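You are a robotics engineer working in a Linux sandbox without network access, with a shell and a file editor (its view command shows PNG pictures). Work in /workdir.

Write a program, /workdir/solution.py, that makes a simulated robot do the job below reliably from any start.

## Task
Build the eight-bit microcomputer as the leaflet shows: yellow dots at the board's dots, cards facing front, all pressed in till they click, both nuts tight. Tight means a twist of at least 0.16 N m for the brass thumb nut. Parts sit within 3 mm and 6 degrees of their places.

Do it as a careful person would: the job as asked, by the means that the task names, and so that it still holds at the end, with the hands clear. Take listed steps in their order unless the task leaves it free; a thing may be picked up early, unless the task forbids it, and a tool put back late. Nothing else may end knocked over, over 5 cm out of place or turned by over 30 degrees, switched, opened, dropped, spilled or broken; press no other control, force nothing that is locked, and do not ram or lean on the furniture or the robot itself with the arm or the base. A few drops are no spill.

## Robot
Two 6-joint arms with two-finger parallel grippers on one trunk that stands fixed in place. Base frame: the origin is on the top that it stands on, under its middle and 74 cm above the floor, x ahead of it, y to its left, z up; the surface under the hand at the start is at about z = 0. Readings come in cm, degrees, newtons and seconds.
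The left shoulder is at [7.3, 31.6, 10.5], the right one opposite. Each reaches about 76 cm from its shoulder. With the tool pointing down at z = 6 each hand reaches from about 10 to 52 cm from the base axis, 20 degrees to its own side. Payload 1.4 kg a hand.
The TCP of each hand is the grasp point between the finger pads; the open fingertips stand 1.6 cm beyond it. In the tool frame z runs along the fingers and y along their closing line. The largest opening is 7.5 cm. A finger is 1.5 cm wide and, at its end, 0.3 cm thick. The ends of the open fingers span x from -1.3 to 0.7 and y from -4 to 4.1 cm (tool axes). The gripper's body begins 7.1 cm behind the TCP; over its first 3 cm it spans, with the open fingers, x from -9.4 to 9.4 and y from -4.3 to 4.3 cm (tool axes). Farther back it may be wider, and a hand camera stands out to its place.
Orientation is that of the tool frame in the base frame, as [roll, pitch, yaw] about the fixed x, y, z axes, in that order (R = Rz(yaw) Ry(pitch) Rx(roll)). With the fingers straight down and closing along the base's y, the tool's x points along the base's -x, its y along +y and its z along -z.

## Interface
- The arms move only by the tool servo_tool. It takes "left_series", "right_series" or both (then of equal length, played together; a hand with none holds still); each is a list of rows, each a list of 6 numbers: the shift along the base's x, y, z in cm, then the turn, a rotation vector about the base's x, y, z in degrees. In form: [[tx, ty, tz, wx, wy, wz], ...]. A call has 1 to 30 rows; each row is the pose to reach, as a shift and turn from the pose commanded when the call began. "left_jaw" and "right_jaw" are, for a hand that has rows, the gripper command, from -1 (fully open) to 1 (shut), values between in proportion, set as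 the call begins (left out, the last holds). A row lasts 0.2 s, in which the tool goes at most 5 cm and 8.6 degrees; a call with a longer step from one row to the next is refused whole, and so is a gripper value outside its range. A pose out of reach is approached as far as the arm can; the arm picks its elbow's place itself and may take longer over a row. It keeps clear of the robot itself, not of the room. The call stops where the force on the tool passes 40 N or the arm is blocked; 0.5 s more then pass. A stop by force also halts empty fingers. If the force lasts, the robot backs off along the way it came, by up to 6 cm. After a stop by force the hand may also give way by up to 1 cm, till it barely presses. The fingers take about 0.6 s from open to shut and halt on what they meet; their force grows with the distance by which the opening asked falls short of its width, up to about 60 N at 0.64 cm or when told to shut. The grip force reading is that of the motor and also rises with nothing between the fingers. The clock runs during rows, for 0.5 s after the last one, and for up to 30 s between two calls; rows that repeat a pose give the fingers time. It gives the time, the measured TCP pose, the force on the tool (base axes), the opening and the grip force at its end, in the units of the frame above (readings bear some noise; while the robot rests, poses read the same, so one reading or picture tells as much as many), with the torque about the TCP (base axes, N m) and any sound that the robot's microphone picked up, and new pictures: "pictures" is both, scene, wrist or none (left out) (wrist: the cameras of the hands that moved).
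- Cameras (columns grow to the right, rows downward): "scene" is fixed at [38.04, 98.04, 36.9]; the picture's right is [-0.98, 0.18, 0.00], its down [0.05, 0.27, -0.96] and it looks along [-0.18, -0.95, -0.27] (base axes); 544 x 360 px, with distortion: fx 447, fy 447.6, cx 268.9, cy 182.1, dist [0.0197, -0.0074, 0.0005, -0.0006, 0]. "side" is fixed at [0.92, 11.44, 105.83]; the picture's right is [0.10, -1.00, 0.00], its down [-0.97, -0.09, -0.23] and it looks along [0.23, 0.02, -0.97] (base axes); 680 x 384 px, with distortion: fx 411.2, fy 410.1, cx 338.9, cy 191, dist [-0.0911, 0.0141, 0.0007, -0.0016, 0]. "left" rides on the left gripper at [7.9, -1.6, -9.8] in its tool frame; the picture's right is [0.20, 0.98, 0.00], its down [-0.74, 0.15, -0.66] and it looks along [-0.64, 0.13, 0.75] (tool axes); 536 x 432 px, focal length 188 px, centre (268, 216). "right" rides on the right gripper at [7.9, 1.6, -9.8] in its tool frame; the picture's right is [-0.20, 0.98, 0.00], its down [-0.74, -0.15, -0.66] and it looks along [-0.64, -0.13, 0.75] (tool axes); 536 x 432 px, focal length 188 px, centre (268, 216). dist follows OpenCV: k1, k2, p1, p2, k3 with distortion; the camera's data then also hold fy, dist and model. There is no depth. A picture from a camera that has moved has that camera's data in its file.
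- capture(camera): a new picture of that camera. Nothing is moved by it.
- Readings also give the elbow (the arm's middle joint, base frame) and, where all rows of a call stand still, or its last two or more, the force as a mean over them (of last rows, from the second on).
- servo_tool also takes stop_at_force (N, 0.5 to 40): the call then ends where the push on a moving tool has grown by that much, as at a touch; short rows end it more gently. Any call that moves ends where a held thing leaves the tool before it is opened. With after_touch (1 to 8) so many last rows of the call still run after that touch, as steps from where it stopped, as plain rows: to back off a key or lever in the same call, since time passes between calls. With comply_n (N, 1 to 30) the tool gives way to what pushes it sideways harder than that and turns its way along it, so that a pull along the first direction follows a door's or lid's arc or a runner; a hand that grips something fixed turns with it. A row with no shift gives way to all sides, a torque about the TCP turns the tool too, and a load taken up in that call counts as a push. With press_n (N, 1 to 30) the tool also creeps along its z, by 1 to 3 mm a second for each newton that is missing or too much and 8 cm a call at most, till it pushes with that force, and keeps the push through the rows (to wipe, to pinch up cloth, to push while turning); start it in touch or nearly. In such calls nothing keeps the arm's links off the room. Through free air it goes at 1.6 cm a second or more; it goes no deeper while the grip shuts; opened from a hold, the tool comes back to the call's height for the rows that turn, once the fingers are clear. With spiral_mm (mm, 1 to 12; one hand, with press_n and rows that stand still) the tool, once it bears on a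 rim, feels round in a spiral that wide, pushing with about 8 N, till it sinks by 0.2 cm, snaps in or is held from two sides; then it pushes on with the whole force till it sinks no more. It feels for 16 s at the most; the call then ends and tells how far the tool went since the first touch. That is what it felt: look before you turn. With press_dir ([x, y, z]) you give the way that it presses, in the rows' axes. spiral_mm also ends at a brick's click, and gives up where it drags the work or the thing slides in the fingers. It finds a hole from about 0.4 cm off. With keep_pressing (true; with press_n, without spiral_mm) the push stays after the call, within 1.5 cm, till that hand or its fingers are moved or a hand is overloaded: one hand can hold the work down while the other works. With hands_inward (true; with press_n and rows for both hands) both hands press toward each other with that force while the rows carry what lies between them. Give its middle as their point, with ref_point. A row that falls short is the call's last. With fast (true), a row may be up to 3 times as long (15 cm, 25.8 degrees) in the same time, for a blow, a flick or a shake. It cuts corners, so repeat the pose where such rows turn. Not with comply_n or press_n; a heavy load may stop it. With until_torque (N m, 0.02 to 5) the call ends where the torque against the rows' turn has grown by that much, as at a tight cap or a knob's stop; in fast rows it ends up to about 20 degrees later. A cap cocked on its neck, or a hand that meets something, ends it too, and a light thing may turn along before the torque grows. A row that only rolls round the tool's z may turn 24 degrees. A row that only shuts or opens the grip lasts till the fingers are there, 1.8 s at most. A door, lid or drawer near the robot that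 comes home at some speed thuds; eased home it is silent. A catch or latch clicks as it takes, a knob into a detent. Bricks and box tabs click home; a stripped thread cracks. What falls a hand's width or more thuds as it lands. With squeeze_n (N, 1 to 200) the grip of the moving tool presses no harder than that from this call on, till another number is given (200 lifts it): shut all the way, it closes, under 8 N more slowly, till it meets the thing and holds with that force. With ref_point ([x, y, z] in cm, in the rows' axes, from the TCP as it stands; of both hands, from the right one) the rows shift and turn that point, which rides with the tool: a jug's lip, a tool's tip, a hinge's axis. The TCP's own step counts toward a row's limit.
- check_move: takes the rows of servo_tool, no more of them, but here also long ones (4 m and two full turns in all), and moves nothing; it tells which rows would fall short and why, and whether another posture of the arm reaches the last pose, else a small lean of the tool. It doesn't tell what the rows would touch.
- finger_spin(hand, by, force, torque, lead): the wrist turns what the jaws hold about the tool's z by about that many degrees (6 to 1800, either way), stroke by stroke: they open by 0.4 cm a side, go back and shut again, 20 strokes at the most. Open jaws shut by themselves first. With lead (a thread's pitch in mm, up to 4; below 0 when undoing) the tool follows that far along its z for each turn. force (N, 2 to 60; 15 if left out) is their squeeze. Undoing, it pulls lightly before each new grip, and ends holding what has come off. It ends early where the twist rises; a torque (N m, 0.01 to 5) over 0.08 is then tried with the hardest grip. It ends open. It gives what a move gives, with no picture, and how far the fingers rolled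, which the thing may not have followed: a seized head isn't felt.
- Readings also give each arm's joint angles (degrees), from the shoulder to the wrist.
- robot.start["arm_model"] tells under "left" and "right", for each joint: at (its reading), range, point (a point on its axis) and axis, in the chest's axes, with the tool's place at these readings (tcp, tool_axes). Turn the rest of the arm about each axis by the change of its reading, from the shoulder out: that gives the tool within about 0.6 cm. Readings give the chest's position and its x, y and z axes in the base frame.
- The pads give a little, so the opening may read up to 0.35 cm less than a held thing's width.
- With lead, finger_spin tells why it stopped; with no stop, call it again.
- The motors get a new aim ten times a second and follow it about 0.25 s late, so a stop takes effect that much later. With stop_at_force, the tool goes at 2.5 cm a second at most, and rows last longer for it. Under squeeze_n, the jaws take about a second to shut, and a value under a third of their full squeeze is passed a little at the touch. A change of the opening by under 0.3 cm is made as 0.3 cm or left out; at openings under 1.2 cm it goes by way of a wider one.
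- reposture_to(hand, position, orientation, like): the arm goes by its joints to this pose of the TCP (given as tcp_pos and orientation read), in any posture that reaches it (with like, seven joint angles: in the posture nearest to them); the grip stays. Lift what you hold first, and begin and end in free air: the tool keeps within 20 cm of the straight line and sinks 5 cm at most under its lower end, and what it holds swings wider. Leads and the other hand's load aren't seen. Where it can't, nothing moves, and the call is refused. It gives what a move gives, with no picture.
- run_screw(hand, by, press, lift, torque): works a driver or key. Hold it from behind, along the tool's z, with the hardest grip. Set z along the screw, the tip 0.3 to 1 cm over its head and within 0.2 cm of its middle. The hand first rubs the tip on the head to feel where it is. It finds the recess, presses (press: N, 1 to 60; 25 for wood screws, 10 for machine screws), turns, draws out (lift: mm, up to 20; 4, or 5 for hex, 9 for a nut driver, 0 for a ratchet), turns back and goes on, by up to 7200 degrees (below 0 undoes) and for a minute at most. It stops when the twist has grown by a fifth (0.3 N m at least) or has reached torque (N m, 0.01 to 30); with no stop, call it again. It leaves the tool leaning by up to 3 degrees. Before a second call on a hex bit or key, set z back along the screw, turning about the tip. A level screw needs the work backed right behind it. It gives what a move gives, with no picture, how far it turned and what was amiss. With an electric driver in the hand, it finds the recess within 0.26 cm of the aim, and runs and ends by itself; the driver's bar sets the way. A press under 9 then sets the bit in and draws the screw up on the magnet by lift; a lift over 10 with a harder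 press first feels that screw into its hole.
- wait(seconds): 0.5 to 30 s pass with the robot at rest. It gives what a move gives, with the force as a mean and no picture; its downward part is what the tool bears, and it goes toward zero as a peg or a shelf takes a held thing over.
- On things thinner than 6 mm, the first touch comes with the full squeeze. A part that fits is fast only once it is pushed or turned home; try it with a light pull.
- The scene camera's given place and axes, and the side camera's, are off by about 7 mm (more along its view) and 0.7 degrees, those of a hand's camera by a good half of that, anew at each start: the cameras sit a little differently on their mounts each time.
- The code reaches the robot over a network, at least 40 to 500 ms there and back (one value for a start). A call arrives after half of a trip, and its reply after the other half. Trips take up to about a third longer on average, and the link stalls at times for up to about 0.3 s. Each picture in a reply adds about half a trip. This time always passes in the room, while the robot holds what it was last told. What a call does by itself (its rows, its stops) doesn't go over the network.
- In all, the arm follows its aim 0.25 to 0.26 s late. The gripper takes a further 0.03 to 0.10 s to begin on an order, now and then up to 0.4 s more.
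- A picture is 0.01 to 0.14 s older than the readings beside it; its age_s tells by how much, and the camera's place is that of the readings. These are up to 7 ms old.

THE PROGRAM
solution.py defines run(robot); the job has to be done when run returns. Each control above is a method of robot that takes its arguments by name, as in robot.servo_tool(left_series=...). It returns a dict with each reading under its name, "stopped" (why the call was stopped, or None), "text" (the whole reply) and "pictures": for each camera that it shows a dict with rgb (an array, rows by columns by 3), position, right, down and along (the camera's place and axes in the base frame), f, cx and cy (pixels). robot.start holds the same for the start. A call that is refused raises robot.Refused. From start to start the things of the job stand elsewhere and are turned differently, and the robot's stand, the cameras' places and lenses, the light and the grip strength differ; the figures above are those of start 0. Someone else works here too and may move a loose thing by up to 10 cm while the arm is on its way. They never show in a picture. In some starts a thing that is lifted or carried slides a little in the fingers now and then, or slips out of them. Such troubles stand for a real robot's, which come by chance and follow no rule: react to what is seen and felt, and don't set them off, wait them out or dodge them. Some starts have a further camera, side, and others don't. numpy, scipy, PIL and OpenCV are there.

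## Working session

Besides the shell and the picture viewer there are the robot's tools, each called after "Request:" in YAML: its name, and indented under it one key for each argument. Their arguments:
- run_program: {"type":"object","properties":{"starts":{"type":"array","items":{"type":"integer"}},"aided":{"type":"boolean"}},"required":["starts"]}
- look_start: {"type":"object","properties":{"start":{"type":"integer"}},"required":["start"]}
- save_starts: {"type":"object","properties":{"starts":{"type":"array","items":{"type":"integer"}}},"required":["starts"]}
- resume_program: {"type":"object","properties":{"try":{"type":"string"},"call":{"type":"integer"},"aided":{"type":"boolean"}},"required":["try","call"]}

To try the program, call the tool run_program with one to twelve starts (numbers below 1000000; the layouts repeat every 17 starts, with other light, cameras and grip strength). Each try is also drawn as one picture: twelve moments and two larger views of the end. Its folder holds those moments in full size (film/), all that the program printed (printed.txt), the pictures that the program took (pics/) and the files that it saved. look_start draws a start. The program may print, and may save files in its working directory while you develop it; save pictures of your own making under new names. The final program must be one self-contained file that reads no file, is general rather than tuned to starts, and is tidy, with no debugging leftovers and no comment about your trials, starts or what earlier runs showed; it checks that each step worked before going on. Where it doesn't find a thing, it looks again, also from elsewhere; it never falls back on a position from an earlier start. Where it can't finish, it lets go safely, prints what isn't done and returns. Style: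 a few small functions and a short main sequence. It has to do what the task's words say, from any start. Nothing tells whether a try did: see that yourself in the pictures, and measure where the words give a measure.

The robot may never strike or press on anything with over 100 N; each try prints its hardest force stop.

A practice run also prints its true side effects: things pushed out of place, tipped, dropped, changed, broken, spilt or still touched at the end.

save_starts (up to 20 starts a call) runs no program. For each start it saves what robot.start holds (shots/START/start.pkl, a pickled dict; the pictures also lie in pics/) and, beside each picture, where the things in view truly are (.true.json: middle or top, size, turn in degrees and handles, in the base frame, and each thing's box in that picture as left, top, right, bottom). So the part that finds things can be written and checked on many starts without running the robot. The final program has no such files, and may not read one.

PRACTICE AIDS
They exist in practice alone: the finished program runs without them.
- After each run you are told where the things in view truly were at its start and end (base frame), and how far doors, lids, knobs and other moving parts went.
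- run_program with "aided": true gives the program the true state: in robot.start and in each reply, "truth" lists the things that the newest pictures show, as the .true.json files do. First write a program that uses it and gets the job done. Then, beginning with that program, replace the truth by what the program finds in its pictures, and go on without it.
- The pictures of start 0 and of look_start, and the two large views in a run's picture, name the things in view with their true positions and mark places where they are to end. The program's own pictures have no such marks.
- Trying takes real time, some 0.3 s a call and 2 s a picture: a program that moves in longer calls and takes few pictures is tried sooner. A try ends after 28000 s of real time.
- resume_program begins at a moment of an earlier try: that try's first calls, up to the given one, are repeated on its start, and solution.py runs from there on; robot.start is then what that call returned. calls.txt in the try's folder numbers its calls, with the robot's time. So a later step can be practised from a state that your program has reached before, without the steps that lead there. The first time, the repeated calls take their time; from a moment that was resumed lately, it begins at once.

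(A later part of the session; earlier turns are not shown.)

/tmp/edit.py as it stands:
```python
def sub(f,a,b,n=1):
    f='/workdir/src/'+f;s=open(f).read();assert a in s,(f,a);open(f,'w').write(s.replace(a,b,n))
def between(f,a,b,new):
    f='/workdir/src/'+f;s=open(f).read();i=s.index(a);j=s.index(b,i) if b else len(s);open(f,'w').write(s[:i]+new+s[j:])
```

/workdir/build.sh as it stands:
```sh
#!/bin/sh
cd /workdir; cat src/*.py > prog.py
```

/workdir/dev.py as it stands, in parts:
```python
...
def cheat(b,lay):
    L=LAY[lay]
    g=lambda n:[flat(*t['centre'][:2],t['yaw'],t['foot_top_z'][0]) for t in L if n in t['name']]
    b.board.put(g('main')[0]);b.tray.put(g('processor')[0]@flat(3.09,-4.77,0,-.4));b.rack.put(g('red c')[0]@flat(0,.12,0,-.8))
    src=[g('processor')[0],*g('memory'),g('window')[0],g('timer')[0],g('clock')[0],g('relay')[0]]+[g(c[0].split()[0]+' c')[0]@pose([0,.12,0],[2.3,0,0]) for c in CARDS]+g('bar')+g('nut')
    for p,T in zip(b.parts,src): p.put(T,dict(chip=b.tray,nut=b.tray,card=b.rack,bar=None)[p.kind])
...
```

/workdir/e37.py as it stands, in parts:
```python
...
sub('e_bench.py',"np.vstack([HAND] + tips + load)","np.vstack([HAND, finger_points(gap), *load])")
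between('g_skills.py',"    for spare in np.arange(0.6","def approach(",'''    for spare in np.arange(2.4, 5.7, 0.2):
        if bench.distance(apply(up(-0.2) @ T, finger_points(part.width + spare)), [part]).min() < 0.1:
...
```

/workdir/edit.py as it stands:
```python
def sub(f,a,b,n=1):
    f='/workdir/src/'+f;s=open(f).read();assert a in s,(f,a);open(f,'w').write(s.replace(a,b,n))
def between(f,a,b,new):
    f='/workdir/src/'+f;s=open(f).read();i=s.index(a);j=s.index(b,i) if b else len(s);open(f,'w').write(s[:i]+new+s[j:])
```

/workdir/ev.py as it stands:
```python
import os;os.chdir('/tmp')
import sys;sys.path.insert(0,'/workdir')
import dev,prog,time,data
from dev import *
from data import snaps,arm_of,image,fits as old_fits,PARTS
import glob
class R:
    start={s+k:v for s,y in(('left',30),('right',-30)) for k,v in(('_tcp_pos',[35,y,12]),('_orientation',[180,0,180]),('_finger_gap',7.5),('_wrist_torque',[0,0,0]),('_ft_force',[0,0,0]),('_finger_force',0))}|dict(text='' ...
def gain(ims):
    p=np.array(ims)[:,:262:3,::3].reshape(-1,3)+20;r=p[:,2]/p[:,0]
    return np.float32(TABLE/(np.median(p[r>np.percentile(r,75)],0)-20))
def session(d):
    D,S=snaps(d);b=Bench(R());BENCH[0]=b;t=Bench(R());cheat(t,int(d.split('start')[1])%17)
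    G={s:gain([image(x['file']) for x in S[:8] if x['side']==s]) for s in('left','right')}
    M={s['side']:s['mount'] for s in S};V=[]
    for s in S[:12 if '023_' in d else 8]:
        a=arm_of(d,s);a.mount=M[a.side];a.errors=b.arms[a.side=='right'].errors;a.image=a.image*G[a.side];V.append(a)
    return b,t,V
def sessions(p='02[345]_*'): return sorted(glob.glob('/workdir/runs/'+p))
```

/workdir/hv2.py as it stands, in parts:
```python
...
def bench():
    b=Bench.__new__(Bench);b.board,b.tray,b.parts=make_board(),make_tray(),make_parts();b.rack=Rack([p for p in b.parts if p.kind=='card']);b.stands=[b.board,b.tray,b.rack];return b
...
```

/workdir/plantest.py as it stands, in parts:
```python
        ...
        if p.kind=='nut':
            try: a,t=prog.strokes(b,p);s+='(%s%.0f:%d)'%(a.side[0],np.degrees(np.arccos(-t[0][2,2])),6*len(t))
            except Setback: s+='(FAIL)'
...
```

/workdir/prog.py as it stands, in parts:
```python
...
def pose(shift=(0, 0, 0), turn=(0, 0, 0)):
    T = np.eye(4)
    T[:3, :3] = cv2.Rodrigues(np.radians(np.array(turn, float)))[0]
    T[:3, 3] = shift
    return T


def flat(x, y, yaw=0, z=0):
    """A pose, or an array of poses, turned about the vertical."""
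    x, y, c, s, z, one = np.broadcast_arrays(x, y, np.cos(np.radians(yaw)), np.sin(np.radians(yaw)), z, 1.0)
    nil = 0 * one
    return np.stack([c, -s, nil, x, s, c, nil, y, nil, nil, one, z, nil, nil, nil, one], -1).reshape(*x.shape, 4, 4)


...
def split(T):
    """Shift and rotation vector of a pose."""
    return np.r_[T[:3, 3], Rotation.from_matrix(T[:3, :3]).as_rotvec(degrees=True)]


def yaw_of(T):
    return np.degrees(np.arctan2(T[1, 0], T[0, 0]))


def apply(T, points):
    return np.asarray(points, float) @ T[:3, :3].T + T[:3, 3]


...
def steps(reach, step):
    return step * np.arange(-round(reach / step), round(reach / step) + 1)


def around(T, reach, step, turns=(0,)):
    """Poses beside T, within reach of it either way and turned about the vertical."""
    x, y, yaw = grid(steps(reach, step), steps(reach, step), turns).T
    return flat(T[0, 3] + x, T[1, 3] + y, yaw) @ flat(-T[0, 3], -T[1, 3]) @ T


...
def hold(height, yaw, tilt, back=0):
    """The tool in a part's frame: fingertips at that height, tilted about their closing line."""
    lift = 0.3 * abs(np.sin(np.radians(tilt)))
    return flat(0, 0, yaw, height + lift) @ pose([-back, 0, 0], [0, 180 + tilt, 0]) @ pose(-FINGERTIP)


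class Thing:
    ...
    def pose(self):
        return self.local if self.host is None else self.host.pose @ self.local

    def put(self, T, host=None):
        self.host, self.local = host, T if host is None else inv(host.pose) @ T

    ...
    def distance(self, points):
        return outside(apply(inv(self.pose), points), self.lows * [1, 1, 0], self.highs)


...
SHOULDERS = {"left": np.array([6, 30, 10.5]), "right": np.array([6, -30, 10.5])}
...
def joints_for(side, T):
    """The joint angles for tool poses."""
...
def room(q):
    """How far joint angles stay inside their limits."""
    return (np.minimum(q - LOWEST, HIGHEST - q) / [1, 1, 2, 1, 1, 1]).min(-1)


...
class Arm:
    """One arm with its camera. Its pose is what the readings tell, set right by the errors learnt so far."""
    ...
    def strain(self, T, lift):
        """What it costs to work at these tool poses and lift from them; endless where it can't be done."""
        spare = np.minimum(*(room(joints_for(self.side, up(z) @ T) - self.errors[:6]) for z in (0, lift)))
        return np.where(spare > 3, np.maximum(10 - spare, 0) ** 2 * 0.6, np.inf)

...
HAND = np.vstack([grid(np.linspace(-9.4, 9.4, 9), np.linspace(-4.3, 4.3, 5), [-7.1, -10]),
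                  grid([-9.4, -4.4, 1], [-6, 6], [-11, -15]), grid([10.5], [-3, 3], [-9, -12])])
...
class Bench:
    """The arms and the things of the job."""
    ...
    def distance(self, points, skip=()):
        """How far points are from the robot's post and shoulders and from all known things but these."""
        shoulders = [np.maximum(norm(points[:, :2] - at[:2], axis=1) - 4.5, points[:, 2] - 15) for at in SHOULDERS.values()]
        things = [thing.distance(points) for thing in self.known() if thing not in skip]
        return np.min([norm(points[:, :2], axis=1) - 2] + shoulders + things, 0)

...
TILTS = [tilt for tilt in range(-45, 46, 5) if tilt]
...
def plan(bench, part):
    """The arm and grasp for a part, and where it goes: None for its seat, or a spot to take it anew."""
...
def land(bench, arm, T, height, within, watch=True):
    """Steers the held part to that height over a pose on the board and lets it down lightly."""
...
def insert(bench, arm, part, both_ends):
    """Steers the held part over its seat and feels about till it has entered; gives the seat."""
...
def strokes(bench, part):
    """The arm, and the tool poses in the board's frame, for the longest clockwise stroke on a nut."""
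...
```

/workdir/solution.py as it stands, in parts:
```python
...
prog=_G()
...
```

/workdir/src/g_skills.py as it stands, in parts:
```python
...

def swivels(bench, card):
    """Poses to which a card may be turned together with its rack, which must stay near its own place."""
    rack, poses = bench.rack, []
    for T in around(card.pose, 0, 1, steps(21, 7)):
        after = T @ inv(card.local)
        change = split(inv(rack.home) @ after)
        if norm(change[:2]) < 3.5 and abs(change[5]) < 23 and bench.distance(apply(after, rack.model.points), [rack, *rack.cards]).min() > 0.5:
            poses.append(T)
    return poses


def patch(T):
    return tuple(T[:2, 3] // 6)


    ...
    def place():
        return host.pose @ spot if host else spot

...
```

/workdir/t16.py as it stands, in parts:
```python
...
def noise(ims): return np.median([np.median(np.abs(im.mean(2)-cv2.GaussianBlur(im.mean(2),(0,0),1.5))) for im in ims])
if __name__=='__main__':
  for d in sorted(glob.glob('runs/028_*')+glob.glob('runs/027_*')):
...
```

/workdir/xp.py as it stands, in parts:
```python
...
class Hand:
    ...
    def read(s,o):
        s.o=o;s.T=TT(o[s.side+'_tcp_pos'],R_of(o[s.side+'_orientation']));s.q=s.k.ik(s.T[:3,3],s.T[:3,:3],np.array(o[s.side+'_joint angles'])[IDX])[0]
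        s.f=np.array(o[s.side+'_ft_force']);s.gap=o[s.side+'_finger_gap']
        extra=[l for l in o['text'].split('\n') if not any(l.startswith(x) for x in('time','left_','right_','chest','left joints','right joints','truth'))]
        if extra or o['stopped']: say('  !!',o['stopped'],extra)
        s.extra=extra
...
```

```bash
cd /workdir; cat > planmc.py <<'E'
from ev import *
Arm.hindrance=lambda s,T:0 if np.min(norm(apply(T,HAND)[:,:2]-SHOULDERS[s.side][:2],axis=1))>6.5 else np.inf
Bench.make_way=lambda *a:None
def make(seed):
    g=np.random.default_rng(seed)
    while True:
        b=Bench(R());cheat(b,g.integers(17));bar=b.parts[12];G=flat(g.uniform(-2,2),g.uniform(-3,3))
        for t in b.stands+[bar]:
            x,y=apply(G,t.pose[:3,3])[:2]+g.uniform(-3,3,2);yaw=yaw_of(t.pose)+g.uniform(-8,8)
            if t is b.board and g.random()<.6: yaw=g.uniform(0,360)
            if t is b.rack: yaw=g.uniform(-120,-60)
            if t is bar and g.random()<.5: x,y,yaw=g.uniform(9,49),g.uniform(5,55),g.uniform(0,360)
            t.put(flat(x,y,yaw))
        ok=all(b.distance(apply(t.pose,t.model.points*[1,1,0]+[0,0,.3]),[t]+[p for p in b.parts if p.host is t]).min()>1 for t in b.stands+[bar])
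        if ok and 22<b.board.pose[0,3]<39 and b.rack.pose[0,3]<43 and b.rack.pose[1,3]<58 and b.tray.pose[0,3]<39: return b
if __name__=='__main__':
  for seed in range(int(sys.argv[1]),int(sys.argv[2])):
    b=make(seed);b.rack.home=b.rack.pose;out=[];t0=time.time();d=' '.join(str(np.round([*t.pose[:2,3],yaw_of(t.pose)]).astype(int)) for t in b.stands+[b.parts[12]])
    for p in b.parts:
        s=''
        try:
            for _ in range(3):
                a,g,spot=prog.plan(b,p);s+='%s%.0f'%(a.side[0],np.degrees(np.arccos(-g[2,2])))
                if spot is None: break
                if p.kind=='card': s+='[%.0f]'%(yaw_of(spot)-yaw_of(p.pose));b.rack.put(spot@inv(p.local))
                else: p.put(spot)
                s+='>'
        except Setback: s+='FAIL'
        p.put(b.board.pose@p.seat,b.board)
        if p.kind=='nut':
            try: a,t=prog.strokes(b,p);s+='(%s%.0f:%d)'%(a.side[0],np.degrees(np.arccos(-t[0][2,2])),6*len(t))
            except Setback: s+='(FAIL)'
        out.append(s)
    print(seed,d,' '.join(out[:7]),'|',' '.join(out[7:12]),'|',' '.join(out[12:]),flush=True)
E
(OMP_NUM_THREADS=1 timeout 550 python planmc.py 0 30 > /tmp/mc0.txt 2>&1 & OMP_NUM_THREADS=1 timeout 550 python planmc.py 30 60 > /tmp/mc1.txt 2>&1; wait); cat /tmp/mc0.txt /tmp/mc1.txt | sed 's/  */ /g'
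```

```text
0 [ 31 12 -84] [ 31 -14 -78] [ 22 45 -79] [ 32 30 -85] l15 r10 r5 l5 r5 r5 r5 | l5 l10 l5 l5 l10 | l5 r5>l5(l0:222) l15(l0:222)
1 [ 34 15 -82] [ 30 -14 -80] [ 21 44 -80] [ 37 33 -83] l15 r25 l5 l5 r5 r10 r5 | l5 l25 l5 l5 l5 | l5 r5>l5(l0:222) l15(l0:222)
2 [29 18 7] [ 26 -8 -90] [ 19 53 -64] [ 39 38 -74] l5 l5 l5 l5 l5 r15 l5 | l10 l20 l5 l5 l10 | l5 l15(r35:48) l5(l0:222)
3 [36 -8 58] [ 32 -34 -94] [ 40 28 -76] [ 16 11 -71] r5 r5 r5 r5 r5 r5 r5 | l10 l15 l5[-21]>l20 l30 l45 | r5 r5(r0:222) r5(r0:222)
4 [ 23 -3 179] [ 25 -29 -76] [ 33 25 -82] [33 15 88] r5>r5 r10>r5 r5>r5 FAIL r5>r5 r5>r5 r35>r5 | l15 l5 l5 l5 l5 | l10 r5(r0:222) r10(l0:222)
5 [ 26 16 -15] [ 26 -10 -85] [ 34 41 -65] [ 26 57 -86] l5 l5 l5 l5 l5 r5 l5 | l5 l5 l5 l5 l5 | l5 l20(l5:126) l5(l0:222)
6 [ 31 -4 -48] [ 29 -35 -82] [ 31 22 -93] [ 12 7 -23] r5 r5 r5 r20>r5 r5 r5 r5 | l5 l5 l5 l5 l5 | r5 r15(l0:222) r5(r0:222)
7 [ 36 -3 -165] [ 35 -30 -85] [ 35 21 -101] [ 13 8 -21] r5 r5 r5 r10 r15 r5>r5 r5>r5 | l20 l15 l20 l15 l10 | l20 r10(r15:150) r25(l10:168)
8 [ 33 18 -90] [ 28 -10 -97] [ 33 43 -78] [ 16 23 179] l5 l5 l5 l5 r10 r20 l5 | l5 l5 l5 l5 l5 | l10>l5 l25(l0:222) l5(l0:222)
9 [32 23 21] [ 26 -6 -90] [ 19 52 -70] [ 40 41 -79] l5 l5 l5 l5 l5 l15 l5 | l15 l20 l10 l10 l15 | l5 l10(l5:222) l5(l0:222)
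10 [ 33 -5 -94] [ 32 -31 -85] [ 42 27 -75] [ 15 15 -79] r5 r5 r5 r5 r5 r5 r5 | l10 l10 l5 l5 l5 | l10 r15(l20:132) r5(l0:222)
11 [ 32 1 -18] [ 35 -24 -91] [ 25 33 -66] [ 10 20 -98] r10 r5 r10 r5 r5 r5 r5 | l5 FAIL l5 l5 l5 | l25 r15(l0:222) r5(r0:222)
12 [ 32 -7 -85] [ 35 -32 -80] [ 34 24 -103] [ 41 42 -18] r5 r5 r5 r5 r5 r5 r5 | l10 l5 l5 l5 l5 | l10 r15(l20:150) r5(l0:222)
13 [ 35 5 -144] [ 35 -26 -97] [ 30 32 -87] [ 47 38 164] r5 r5 r5 r5 r5 r5 r5 | l10 l5 l5 l5 l5 | l10 r25(l25:132) r5>l5(l0:222)
14 [ 35 0 -123] [ 35 -30 -99] [ 32 26 -73] [ 13 8 -27] r5 r5 r5 r5 r5 r5 r5 | FAIL l5 l5 l5 l5 | l10 r25(l25:120) r15(l0:222)
15 [31 -1 -9] [ 31 -23 -92] [ 26 31 -68] [ 10 12 -15] r10 r5 r5 r5 r5 r5 r10>r5 | l5 r40[-14]>l5 l5 l5 l5 | r5 r15(l0:222) r5(r0:222)
16 [ 31 -6 -91] [ 32 -31 -82] [ 30 26 -72] [ 10 10 -13] r5 r5 r5 r10 r5 r5 r5 | l10 l5 l5 l5 l5 | l10 r15(l15:132) r5(l0:222)
17 [ 35 -7 -140] [ 29 -36 -97] [ 41 23 -70] [ 16 13 166] r5 r5 r5 r15 r5 r5 r10 | FAIL r40 FAIL l10 l5 | l15 r15(r15:138) r15(l5:222)
18 [ 28 14 -18] [ 23 -14 -102] [ 28 47 -67] [ 35 30 -96] l10 l5 l5 l5 r15 r5 l5 | l5 l5 l5 l5 l5 | l5 l25(l0:222) r10(l0:222)
19 [ 29 25 -16] [ 22 -1 -88] [ 16 54 -89] [ 38 40 -70] l5 l5 l5 l5 l5 l5 l5 | FAIL FAIL l5[21]>l5 l10 FAIL | l5 l5(l0:222) l5(l0:222)
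20 [ 24 13 161] [ 28 -13 -94] [ 27 44 -64] [ 45 49 -140] l10 l5 l5 l5 l10 r5>l5 l5 | l5 l5 l5 l5 l5 | l5 r5(l0:222) l10(l0:222)
21 [ 35 19 -92] [ 26 -9 -101] [ 32 45 -115] [ 9 10 122] l5 l5 l5 l5 l5 l15 l5 | l5 l5 l5 l5 l5 | l5 l20(l5:222) l5(l0:222)
22 [ 36 -10 -80] [ 32 -38 -91] [ 41 21 -100] [ 24 51 140] r5 r5 r5 r5 r5 r5 r5 | l15 l15 l10 l10 l10 | l10 r15(r20:132) r5(r0:222)
23 [36 13 78] [ 26 -16 -90] [ 30 40 -102] [ 38 31 -93] l15 l15 l5 l5 r5>l5 r5>l5 r5>l5 | l5 l5 l5 l5 l10 | l5 r15(l0:222) l15(l15:132)
24 [ 36 -5 -73] [ 27 -33 -99] [ 38 28 -79] [ 35 17 -76] r5 r10>r5 r5 r30>r5 r5 r5 r30>r5 | l10 l10 l5 l5 l5 | l5 r20(l15:126) r5(r0:222)
25 [36 14 9] [ 25 -12 -95] [ 31 46 -102] [ 39 33 -103] l5 l5 l5 l5 l5 r20 l5 | l5[21]>l5 l5 l5 l5 l5 | l5 l25(l0:222) l5(l0:222)
26 [ 27 17 -86] [ 35 -18 -87] [ 29 41 -92] [46 33 2] r20 r20 r5 l15 r5 r10 r5 | l5 l5 l5 l5 l5 | l5 r5>l5(l0:222) r5>l5(l0:54)
27 [36 15 72] [ 22 -13 -91] [ 28 45 -102] [ 36 32 -100] l10 l5 l5 l5 l5 r5>l5 l5 | l5 l5 l5 l5 l5 | l5 r20(l0:222) l10(l15:156)
28 [32 -3 97] [ 29 -28 -93] [ 28 28 -66] [ 28 52 -171] r5>l5 r5>l5 r5>l5 r15>l5 r5>l5 r5>l5 r15>l5 | l5[-21]>l10 l15 l15 l20 l20 | l20 r5(r0:222) r10(r10:162)
29 [ 33 13 -86] [ 30 -16 -92] [ 39 42 -80] [ 49 15 -10] r20 r15 r5 l5 r5 r5 r5 | l5 l5 l5 l5 l5 | l5 r5>l5(l0:222) l25(l0:222)
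30 [ 33 0 106] [ 33 -27 -94] [ 27 28 -82] [ 7 15 -20] r5>l5 r5>l5 r5>l5 r5>l5 r5>l5 r5>l5 r5>l5 | l10 FAIL l15 l15 l15 | r5 r5(r0:222) r15(r20:138)
31 [30 -2 64] [ 34 -33 -82] [ 34 26 -95] [ 43 50 -174] r5 r5 r5 r5 r5 r5 r5 | l5 l10 l10 l15 l10 | l15 r5(l0:222) r5(r0:222)
32 [ 33 2 109] [ 33 -25 -94] [ 28 27 -65] [ 11 17 -141] r5>l5 r5>l5 r5>l5 r5>l5 r5>l5 r5>l5 r5>l5 | l5[-21]>l10 l10 l10 l15 l15 | r5 r5(r0:222) r20(r20:126)
33 [ 33 15 -67] [ 32 -11 -80] [ 18 46 -87] [ 16 6 -25] l10 r25 l5 l5 r10 r5 r5 | l15 l15 l10 l15 l5[21]>l15 | l5 r5>l5(l0:222) l5(l0:222)
34 [ 24 16 -173] [ 30 -10 -82] [ 35 42 -103] [ 30 53 -78] l5 l15 l5 l5 l5>l5 l10 l5>r20 | l5 l5 l5 l5 l5 | l5 r15(l0:222) l5(l0:222)
35 [32 23 19] [ 27 -1 -86] [ 24 55 -67] [ 42 39 -74] l5 l5 l5 l5 l5 l15 l5 | l10 l15 l5 l5 l15 | l5 l5(l5:222) l5(l0:222)
36 [ 32 -4 -106] [ 35 -34 -84] [ 36 26 -85] [22 50 68] r5 r5 r5 r5 r5 r5 r5 | l5 l10 l5 l5 l5 | l10 r15(r20:132) r10(l0:222)
37 [ 36 12 -91] [ 26 -17 -99] [ 35 39 -112] [ 19 15 -177] l20 r20 l10 l5 r5 r10 r5 | l5 l5 l5 l5 l5 | l5 r5>l10(l5:222) l25(l0:222)
38 [ 30 22 -90] [ 31 -11 -88] [ 38 43 -80] [ 18 47 -172] l10 l15 l5 l5 r15 r5>l5 r10 | l5 l5 l5 l5 l5 | l5 l25(l0:222) l15(l0:42)
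39 [ 26 13 -91] [ 33 -14 -90] [ 28 40 -98] [44 37 -8] r5 r5 r5 l5 r5 r5 r5 | l5 l5 l5 l5 l5 | l5 r5>l5(l0:222) l25(l0:72)
40 [ 30 0 122] [ 35 -29 -89] [ 32 27 -117] [ 13 7 -15] r5>l5 r5>l5 r5>l5 r5>l5 r5>l5 r5>l5 r5>l5 | l10 l10 l10 l15 l15 | r5 r5(r0:222) r15(r20:144)
41 [ 24 18 -174] [ 26 -10 -84] [ 33 43 -80] [ 42 7 112] l5 l5 l5 l5 r5>r15 l5 r5>r30 | l5 l5 l5 l5 l5 | l5 l10(l0:222) l5(l0:222)
42 [24 11 58] [ 30 -15 -74] [ 36 36 -82] [ 29 49 -87] l5 r20 l5 l5 r5>l5 r5 r5>l5 | l5 l5 l5 l5 l5 | l5 r10(l0:222) r5(l0:222)
43 [ 29 10 -94] [ 30 -21 -91] [ 32 38 -103] [45 27 -3] r5 r5 r5 r5 r5 r5 r15 | l5 l5 l5 l5 l5 | l5 r5>l5(l0:222) r20(l0:222)
44 [ 35 12 108] [ 30 -15 -90] [ 33 37 -74] [ 15 16 -179] r5>l5 l15 l10 l5 r5>l5 r5>l5 r5>l5 | l5 l5 l5 l5 l10 | l5 r10(l0:222) l20(l20:144)
45 [ 32 15 -15] [ 22 -12 -93] [ 29 50 -88] [ 34 35 -95] l5 l5 l5 l5 l5 r10 l5 | l15 l5[21]>l5 l5 l5 l5 | l5 l10(l0:222) l5(l0:222)
46 [31 17 89] [ 31 -14 -94] [ 40 42 -83] [ 45 14 -13] r5>l5 l10 r5>l5 l5 l15 r5>l5 l5 | l5 l5 l5 l5 l5 | l5 r15(l0:222) l25(l5:222)
47 [ 27 5 -51] [ 39 -24 -86] [ 30 37 -83] [50 19 -2] r5 r5 r5 r5 r5 r5 r5 | l5 l5 l5 l5 l5 | l5 r25(l0:222) r5(l0:222)
48 [ 36 17 -170] [ 30 -14 -99] [ 31 40 -109] [ 16 21 -171] l20 l20 l10 l5 r5>l5 r5>l5 l5 | l5 l5 l5 l5 l5 | l5 r5>l15(l10:144) l25(l0:222)
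49 [ 22 15 -179] [ 29 -12 -81] [ 32 37 -109] [ 30 50 -75] l5 l25 l5 l5 r5>r10 l20 r5>r25 | l5 l5 l5 l5 l5 | l5 r10(l0:222) l5(l0:222)
50 [29 10 -6] [ 35 -21 -88] [ 35 34 -102] [ 47 49 116] r25 r15 r20 r5 r15 r5 r5 | l5 l5 l5 l5 l5 | l5 r25(l0:222) r5(l0:222)
51 [24 -6 -3] [ 25 -34 -89] [ 33 21 -99] [ 33 46 -53] r5 r5 r5 FAIL r5 r5 r30>r5 | l5 l5 l5 l5 l5 | l5 r5(l0:222) r5(r0:222)
52 [ 32 20 -49] [ 25 -6 -97] [ 18 50 -97] [14 39 59] l5 l5 l5 l5 l5 l10 l5 | FAIL FAIL FAIL FAIL FAIL | l5 l5(l0:222) l5(l0:222)
53 [ 36 14 -97] [ 25 -10 -89] [ 31 50 -114] [ 39 34 -88] l5 l5 l5 l5 r5 r15 l5 | l5 l5 l5 l5 l5 | l5 l10(l5:222) l5(l0:222)
54 [36 6 -7] [ 36 -18 -101] [ 26 36 -115] [ 21 50 -123] r5>l5 r15 r5>l5 r10 r20 r5 r10 | l5[21]>l5 FAIL l5 l5 l5 | l5 r25(l0:222) r5(r0:222)
55 [23 -8 -4] [ 31 -34 -83] [ 36 25 -100] [31 15 93] r5 r5 r5 r15 r5 r5 r5 | l5 l5 l5 l5 l5 | l5 r5(l0:222) r5(r0:222)
56 [ 36 -5 -87] [ 31 -32 -87] [ 42 25 -114] [ 16 22 -180] r5 r5 r5 r10 r5 r5 r5 | l15 l10 l5 l5 l5 | r10 r20(l20:120) r5(l0:222)
57 [ 28 4 -99] [ 36 -21 -95] [ 27 42 -87] [50 20 -9] r5 r5 r5 r5 r5 r5 r5 | l5 l5 l5 l5 l5 | l5 r20(l5:222) r15(l0:222)
58 [29 13 50] [ 35 -17 -89] [ 31 40 -104] [17 31 3] r5>l5 r5>l5 r5>l5 l5 r5>l5 r5>l5 r5>l5 | l5 l5 l5 l5 l5 | l5>l5 r15(l0:222) r10(l5:222)
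59 [ 35 -7 -82] [ 30 -38 -94] [ 39 21 -108] [ 16 18 176] r5 r5 r5 r15 r5 r5 r5 | l15 l10 l10 l5 l5 | r10 r20(l20:126) r5(r0:222)
```

```bash
cd /workdir; cat > /tmp/t1.py <<'E'
import sys;sys.path.insert(0,'/workdir')
from planmc import *
for seed in map(int,sys.argv[1:]):
    b=make(seed);b.rack.home=b.rack.pose;print(seed,' '.join(str(np.round([*t.pose[:2,3],yaw_of(t.pose)]).astype(int)) for t in b.stands))
    for p in b.parts[7:12]:
        o=[]
        for T in (p.pose,b.board.pose@p.seat):
            for yaw in (0,180):
                ok=[t for t in TILTS if b.arms[0].strain((T@hold(p.height,yaw,t))[None],2.5)[0]<np.inf]
                q=joints_for('left',T@hold(p.height,yaw,0))
                o.append('%s q6 %4.0f'%('%3d..%3d'%(ok[0],ok[-1]) if ok else '  none  ',q[5]))
        print('  ',p.name[:6].ljust(6),'r %.0f'%norm(p.pose[:2,3]-SHOULDERS['left'][:2]),'| rack',o[0],'/',o[1],'| seat',o[2],'/',o[3])
E
python /tmp/t1.py 3 11 14 17 19 30 52 54
```

```text
3 [36 -8 58] [ 32 -34 -94] [ 40  28 -76]
   red ca r 34 | rack -45.. 25 q6   65 / -20.. 45 q6 -101 | seat   5.. 45 q6 -113 / -45..-15 q6   57
   yellow r 27 | rack -45.. 30 q6   57 / -10.. 45 q6 -105 | seat  10.. 45 q6 -112 / -45..-20 q6   58
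   blue c r 42 | rack -45.. 10 q6   69 / -15.. 45 q6  -99 | seat  15.. 45 q6 -111 / -45..-30 q6   60
   white  r 38 | rack -45.. 20 q6   67 / -25.. 45 q6 -100 | seat  25.. 45 q6 -110 / -45..-45 q6   61
   black  r 30 | rack -45.. 30 q6   61 / -15.. 45 q6 -103 | seat  40.. 45 q6 -109 /   none   q6   63
11 [ 32   1 -18] [ 35 -24 -91] [ 25  33 -66]
   red ca r 19 | rack -45.. 40 q6   61 / -20.. 45 q6  -92 | seat -45.. 10 q6  -25 /   none   q6  147
   yellow r 11 | rack -30.. 30 q6   43 /   5.. 45 q6  -94 | seat -45..  5 q6  -29 /   none   q6  143
   blue c r 27 | rack -45.. 40 q6   70 / -25.. 45 q6  -91 | seat -45..  5 q6  -32 /   none   q6  139
   white  r 23 | rack -45.. 45 q6   66 / -25.. 45 q6  -92 | seat -45..  5 q6  -35 /   none   q6  135
   black  r 15 | rack -40.. 40 q6   54 / -15.. 45 q6  -92 | seat -45.. -5 q6  -38 /   none   q6  132
14 [  35    0 -123] [ 35 -30 -99] [ 32  26 -73]
   red ca r 26 | rack -45.. 30 q6   56 / -10.. 45 q6 -106 | seat   none   q6   80 /   none   q6  -89
   yellow r 19 | rack -45.. 30 q6   43 /   5.. 45 q6 -115 | seat -25.. -5 q6   80 /  -5.. 30 q6  -88
   blue c r 34 | rack -45.. 25 q6   64 / -20.. 45 q6 -102 | seat -40.. 15 q6   79 / -20.. 45 q6  -88
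   white  r 30 | rack -45.. 30 q6   60 / -15.. 45 q6 -104 | seat -45.. 25 q6   78 / -25.. 45 q6  -88
   black  r 23 | rack -45.. 30 q6   50 /  -5.. 45 q6 -109 | seat -45.. 30 q6   78 / -30.. 45 q6  -88
17 [  35   -7 -140] [ 29 -36 -97] [ 41  23 -70]
   red ca r 36 | rack -45.. 15 q6   52 /   5.. 45 q6 -116 | seat   none   q6   91 /   none   q6  -80
   yellow r 29 | rack -45.. 20 q6   43 /  15.. 45 q6 -124 | seat   none   q6   91 /   none   q6  -79
   blue c r 43 | rack -45.. -5 q6   59 /  -5.. 45 q6 -111 | seat   none   q6   91 /   none   q6  -79
   white  r 40 | rack -45.. 10 q6   56 /   5.. 45 q6 -113 | seat  10.. 35 q6   91 /   none   q6  -78
   black  r 32 | rack -45.. 15 q6   48 /  10.. 45 q6 -119 | seat -10.. 45 q6   91 / -45..  5 q6  -77
19 [ 29  25 -16] [ 22  -1 -88] [ 16  54 -89]
   red ca r 26 | rack   none   q6  153 / -45.. 15 q6  -19 | seat -45.. 15 q6   17 /  40.. 45 q6 -153
   yellow r 24 | rack   none   q6  176 / -45.. 15 q6   -2 | seat -45.. 15 q6   11 /   none   q6 -162
   blue c r 30 | rack   none   q6  137 / -45.. 15 q6  -33 | seat -45.. 15 q6    4 /   none   q6 -173
   white  r 28 | rack   none   q6  144 / -45.. 15 q6  -26 | seat -45.. 15 q6   -3 /   none   q6  175
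   black  r 24 | rack   none   q6  164 / -45.. 15 q6  -11 | seat -45.. 15 q6  -10 /   none   q6  164
30 [ 33   0 106] [ 33 -27 -94] [ 27  28 -82]
   red ca r 21 | rack -45.. 45 q6   64 / -20.. 45 q6  -92 | seat   none   q6 -161 / -45..-10 q6   15
   yellow r 13 | rack -35.. 35 q6   49 / -10.. 45 q6  -93 | seat   none   q6 -158 / -45..-10 q6   18
   blue c r 29 | rack -45.. 40 q6   71 / -30.. 45 q6  -91 | seat   none   q6 -155 / -45..-15 q6   21
   white  r 25 | rack -45.. 45 q6   68 / -25.. 45 q6  -91 | seat   none   q6 -151 / -45..-15 q6   24
   black  r 17 | rack -45.. 40 q6   58 / -15.. 45 q6  -92 | seat   none   q6 -148 / -45..-15 q6   26
52 [ 32  20 -49] [ 25  -6 -97] [ 18  50 -97]
   red ca r 24 | rack   none   q6  153 / -45.. 20 q6  -19 | seat -45.. 15 q6   38 /  25.. 45 q6 -128
   yellow r 22 | rack   none   q6  178 / -45.. 15 q6   -1 | seat -45.. 15 q6   33 /  30.. 45 q6 -133
   blue c r 28 | rack  45.. 45 q6  135 / -45.. 15 q6  -34 | seat -45.. 15 q6   29 /  35.. 45 q6 -138
   white  r 26 | rack   none   q6  143 / -45.. 15 q6  -27 | seat -45.. 15 q6   23 /  40.. 45 q6 -145
   black  r 22 | rack   none   q6  165 / -45.. 15 q6  -10 | seat -45.. 15 q6   18 /  45.. 45 q6 -152
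54 [36  6 -7] [  36  -18 -101] [  26   36 -115]
   red ca r 21 | rack  15.. 45 q6  124 / -45.. 25 q6  -38 | seat -45.. 10 q6  -26 /   none   q6  146
   yellow r 16 | rack  25.. 45 q6  147 / -45.. 25 q6  -19 | seat -45.. 10 q6  -29 /   none   q6  142
   blue c r 28 | rack   5.. 45 q6  113 / -45.. 25 q6  -51 | seat -45..  5 q6  -33 /   none   q6  138
   white  r 25 | rack   5.. 45 q6  118 / -45.. 25 q6  -45 | seat -45..  5 q6  -36 /   none   q6  134
   black  r 18 | rack  20.. 45 q6  133 / -45.. 25 q6  -29 | seat -45..  5 q6  -39 /   none   q6  131
```

```bash
cd /workdir; cat > /tmp/t2.py <<'E'
import sys;sys.path.insert(0,'/workdir')
from planmc import *
for lay in (5,7,11,14):
    b=Bench(R());cheat(b,lay);print(lay,' '.join(str(np.round([*t.pose[:2,3],yaw_of(t.pose)]).astype(int)) for t in b.stands))
    for p in b.parts[7:12]:
        o=[]
        for T in (p.pose,b.board.pose@p.seat):
            for yaw in (0,180):
                ok=[t for t in range(-90,91,5) if room(joints_for('left',T@hold(p.height,yaw,t)))>0]
                q=joints_for('left',T@hold(p.height,yaw,0))
                o.append('%s q6 %4.0f'%('%3d..%3d'%(ok[0],ok[-1]) if ok else '  none  ',q[5]))
        print('  ',p.name[:6].ljust(6),'r %.0f'%norm(p.pose[:2,3]-SHOULDERS['left'][:2]),'| rack',o[0],'/',o[1],'| seat',o[2],'/',o[3])
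E
python /tmp/t2.py
```

```text
5 [ 23  14 -88] [ 29 -11 -90] [  28   43 -108]
   red ca r 26 | rack  25.. 75 q6  133 / -75.. 30 q6  -34 | seat -65.. 40 q6   56 / -15.. 85 q6 -105
   yellow r 21 | rack  50.. 60 q6  153 / -75.. 30 q6  -18 | seat -60.. 40 q6   52 / -10.. 85 q6 -107
   blue c r 32 | rack  10.. 75 q6  121 / -75.. 25 q6  -46 | seat -60.. 40 q6   48 /  -5.. 90 q6 -109
   white  r 29 | rack  15.. 75 q6  126 / -75.. 30 q6  -41 | seat -60.. 40 q6   43 /  -5.. 90 q6 -112
   black  r 23 | rack  35.. 75 q6  141 / -75.. 30 q6  -27 | seat -55.. 40 q6   37 /   0.. 90 q6 -117
7 [31 22 14] [ 24  -3 -89] [ 20  54 -78]
   red ca r 28 | rack  30.. 75 q6  133 / -80.. 25 q6  -35 | seat -75.. 30 q6  -24 /  25.. 85 q6  142
   yellow r 23 | rack   none   q6  150 / -75.. 30 q6  -20 | seat -75.. 30 q6  -30 /  20.. 80 q6  135
   blue c r 34 | rack  10.. 75 q6  122 / -75.. 20 q6  -46 | seat -75.. 30 q6  -35 /  15.. 75 q6  129
   white  r 31 | rack  20.. 75 q6  127 / -75.. 25 q6  -41 | seat -75.. 30 q6  -40 /  10.. 75 q6  124
   black  r 25 | rack  40.. 70 q6  140 / -80.. 30 q6  -28 | seat -75.. 30 q6  -44 /   5.. 75 q6  121
11 [  34   25 -153] [ 27  -1 -88] [ 31  57 -76]
   red ca r 37 | rack   0.. 75 q6  117 / -75.. 20 q6  -51 | seat   none   q6  137 / -90.. 10 q6  -34
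   yellow r 30 | rack  15.. 75 q6  125 / -75.. 25 q6  -42 | seat   none   q6  141 / -85.. 10 q6  -31
   blue c r 44 | rack -10.. 75 q6  112 / -75..  5 q6  -58 | seat   none   q6  145 / -85.. 15 q6  -27
   white  r 40 | rack  -5.. 75 q6  114 / -75.. 15 q6  -55 | seat   none   q6  149 / -85.. 15 q6  -24
   black  r 33 | rack   5.. 75 q6  120 / -75.. 25 q6  -47 | seat   none   q6  154 / -80.. 15 q6  -20
14 [ 34   1 101] [ 31 -26 -93] [  29   28 -117]
   red ca r 23 | rack -15.. 85 q6  101 / -60.. 50 q6  -58 | seat   none   q6 -155 / -90.. -5 q6   21
   yellow r 15 | rack  -5.. 90 q6  108 / -50.. 50 q6  -43 | seat   none   q6 -151 / -90.. -5 q6   24
   blue c r 31 | rack -25.. 80 q6   98 / -65.. 45 q6  -66 | seat   none   q6 -148 / -90.. -5 q6   26
   white  r 27 | rack -20.. 80 q6   99 / -60.. 45 q6  -63 | seat   none   q6 -145 / -90..-10 q6   29
   black  r 19 | rack -10.. 90 q6  103 / -55.. 50 q6  -52 | seat   none   q6 -142 / -90..-10 q6   32
```

```bash
cd /workdir; cat > /tmp/e2.py <<'E'
import sys;sys.path.insert(0,'/workdir')
from edit import *
between('g_skills.py','def swivels(','def patch(','''def swivels(bench, card):
    """Poses to which a card may be drawn and turned together with its rack, which must stay near its own place."""
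    rack, poses = bench.rack, []
    for T in around(rack.home, 2.5, 1.25, steps(25, 5)):
        change = split(inv(rack.home) @ T)
        if norm(change[:2]) < 3.7 and bench.distance(apply(T, rack.model.points[::3]), [rack, *rack.cards]).min() > 0.7:
            poses.append(T @ card.local)
    return poses


''')
E
python /tmp/e2.py; ./build.sh; cat > /tmp/t3.py <<'E'
import sys;sys.path.insert(0,'/workdir')
from planmc import *
for seed in sys.argv[1:]:
    if seed[0]=='L': b=Bench(R());cheat(b,int(seed[1:]))
    else: b=make(int(seed))
    b.rack.home=b.rack.pose;out=[];t0=time.time()
    for p in b.parts[:7]: p.put(b.board.pose@p.seat,b.board)
    for p in b.parts[7:12]:
        s=''
        try:
            for _ in range(3):
                a,g,spot=prog.plan(b,p);s+='%s%.0f'%(a.side[0],np.degrees(np.arccos(-g[2,2])))
                if spot is None: break
                b.rack.put(spot@inv(p.local));s+='[%.1f %.1f %.0f]>'%tuple(split(inv(b.rack.home)@b.rack.pose)[[0,1,5]])
        except Setback: s+='FAIL'
        p.put(b.board.pose@p.seat,b.board);out.append(s)
    print(seed,*out,'%.0fs'%(time.time()-t0),flush=True)
E
(OMP_NUM_THREADS=1 python /tmp/t3.py L5 L7 3 11 14 15 17 > /tmp/a.txt & OMP_NUM_THREADS=1 python /tmp/t3.py 19 30 52 54 25 28 33 >/tmp/b.txt; wait); cat /tmp/a.txt /tmp/b.txt
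```

```text
L5 l5 l5 l5 l5 l5[-1.2 -0.4 25]>l5 3s
L7 l5[0.0 0.0 20]>l5 l10 l5 l5 l5 2s
3 l10 l15 l5[-2.4 0.6 -20]>l20 l30 l45 4s
11 l5 r45[2.2 1.8 0]>l5 l5 l5 l5 3s
14 l5[-0.7 -2.4 -25]>r40 l5 l5 l5 l5 3s
15 l5 r40[1.6 0.7 -5]>l5 l5 l5 l5 3s
17 l5[1.5 -3.2 -25]>r40 r35 FAIL l10 l5 3s
19 l5[2.6 2.4 25]>l10 FAIL l5 l5 l10 5s
30 l10 l5[2.7 0.9 -25]>l15 l15 l15 l20 4s
52 l5[-0.3 2.5 25]>l10 FAIL l5 l5 l15 3s
54 l5[0.0 0.0 20]>l5 l15[-1.1 2.3 25]>l5 l5 l5 l5 3s
25 l5[0.0 0.0 20]>l5 l5 l5 l5 l5 2s
28 l5[-0.0 -0.0 -25]>l10 l15 l15 l20 l20 2s
33 l15 l15 l10 l15 l5[-1.2 0.1 25]>l5 2s
```

```bash
cd /workdir; python - <<'E'
import glob,re,collections
import numpy as np
out=[];land=collections.defaultdict(list);sv=[]
for f in sorted(glob.glob('runs/03[3458]_*/log.txt')):
    t=open(f).read()
    ev=[float(x) for x in re.findall(r'facing \w+ card (-?[\d.]+)',t)]
    out.append('%s:%.1f(%d+%d-)'%(f[14:17],sum(ev),sum(e>0 for e in ev),sum(e<0 for e in ev)))
    sv.append(int(re.search(r'\[(\d+)\] SURVEYED',t).group(1)) if 'SURVEYED' in t else -1)
    for blk in t.split('] FIT ')[1:]:
        name=blk.split(' real')[0];n=blk.count(' landed ')
        if n: land[name].append(n)
print(*out);print(sv)
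for k,v in land.items(): print(k,np.bincount(v)[1:])
E
```

```text
120:-2.4(0+6-) 123:-1.1(0+3-) 124:-0.8(0+2-) 125:-2.0(0+6-) 126:-0.7(0+2-) 127:-3.6(0+8-) 128:-5.7(0+11-) 129:-1.4(0+4-) 131:-4.8(0+7-) 132:-5.2(0+10-) 133:-3.5(0+8-) 135:-7.3(0+12-) 138:-3.8(0+8-) 139:-3.5(0+8-) 141:-0.7(0+2-) 142:-1.3(0+5-) 143:-0.6(0+2-) 144:-3.8(0+8-) 145:-5.3(0+11-) 146:-1.8(0+4-) 148:-5.0(0+8-) 149:-4.3(0+8-) 150:0.0(0+0-) 152:-6.8(0+11-) 153:-3.2(0+6-) 154:-2.3(0+6-) 157:-2.6(0+5-) 159:-2.2(0+5-) 160:-1.5(0+3-) 162:-5.9(0+11-) 163:-1.4(0+4-) 164:-2.0(0+5-) 165:-5.7(0+9-) 167:-2.3(0+8-) 168:-2.9(0+6-) 169:-6.2(0+11-) 173:-3.3(0+8-) 174:-1.6(0+4-) 175:-1.1(0+2-) 176:-2.7(0+6-) 177:-1.0(0+2-) 178:-3.5(0+7-) 179:-5.6(0+10-) 180:-1.4(0+4-) 182:-5.9(0+9-) 183:-3.6(0+9-) 184:-2.7(0+8-) 186:-6.9(0+12-)
[46, 49, 47, 47, 45, 47, 41, 47, 45, 45, 48, 79, 48, 48, 47, 47, 45, 47, 43, 47, 43, 75, -1, 41, 47, 46, 47, 47, 47, 41, 47, 47, 43, 50, 47, 47, 46, 47, 61, 47, 45, 47, 41, 47, 48, 43, 48, 43]
processor [ 0 42  2  0  3  0  0  0  2]
first memory chip [ 0 43  2  0  0  0  0  1  1]
second memory chip [ 0 42  3  0  1]
window chip [ 0 44  1  0  0  0  1  0  1]
timer [ 2 41  4  0  1]
clock [ 0 46]
relay [ 0 39  5  0  0  1  0  0  1]
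red card [ 0 45]
yellow card [ 0 46  1]
blue card [ 0 33 13]
white card [ 0 45]
black card [ 0 41  3  0  1]
bar [ 0 36  2  0  3  0  0  2  1]
back nut [ 0 38  4]
front nut [ 0 39  1  1]
```

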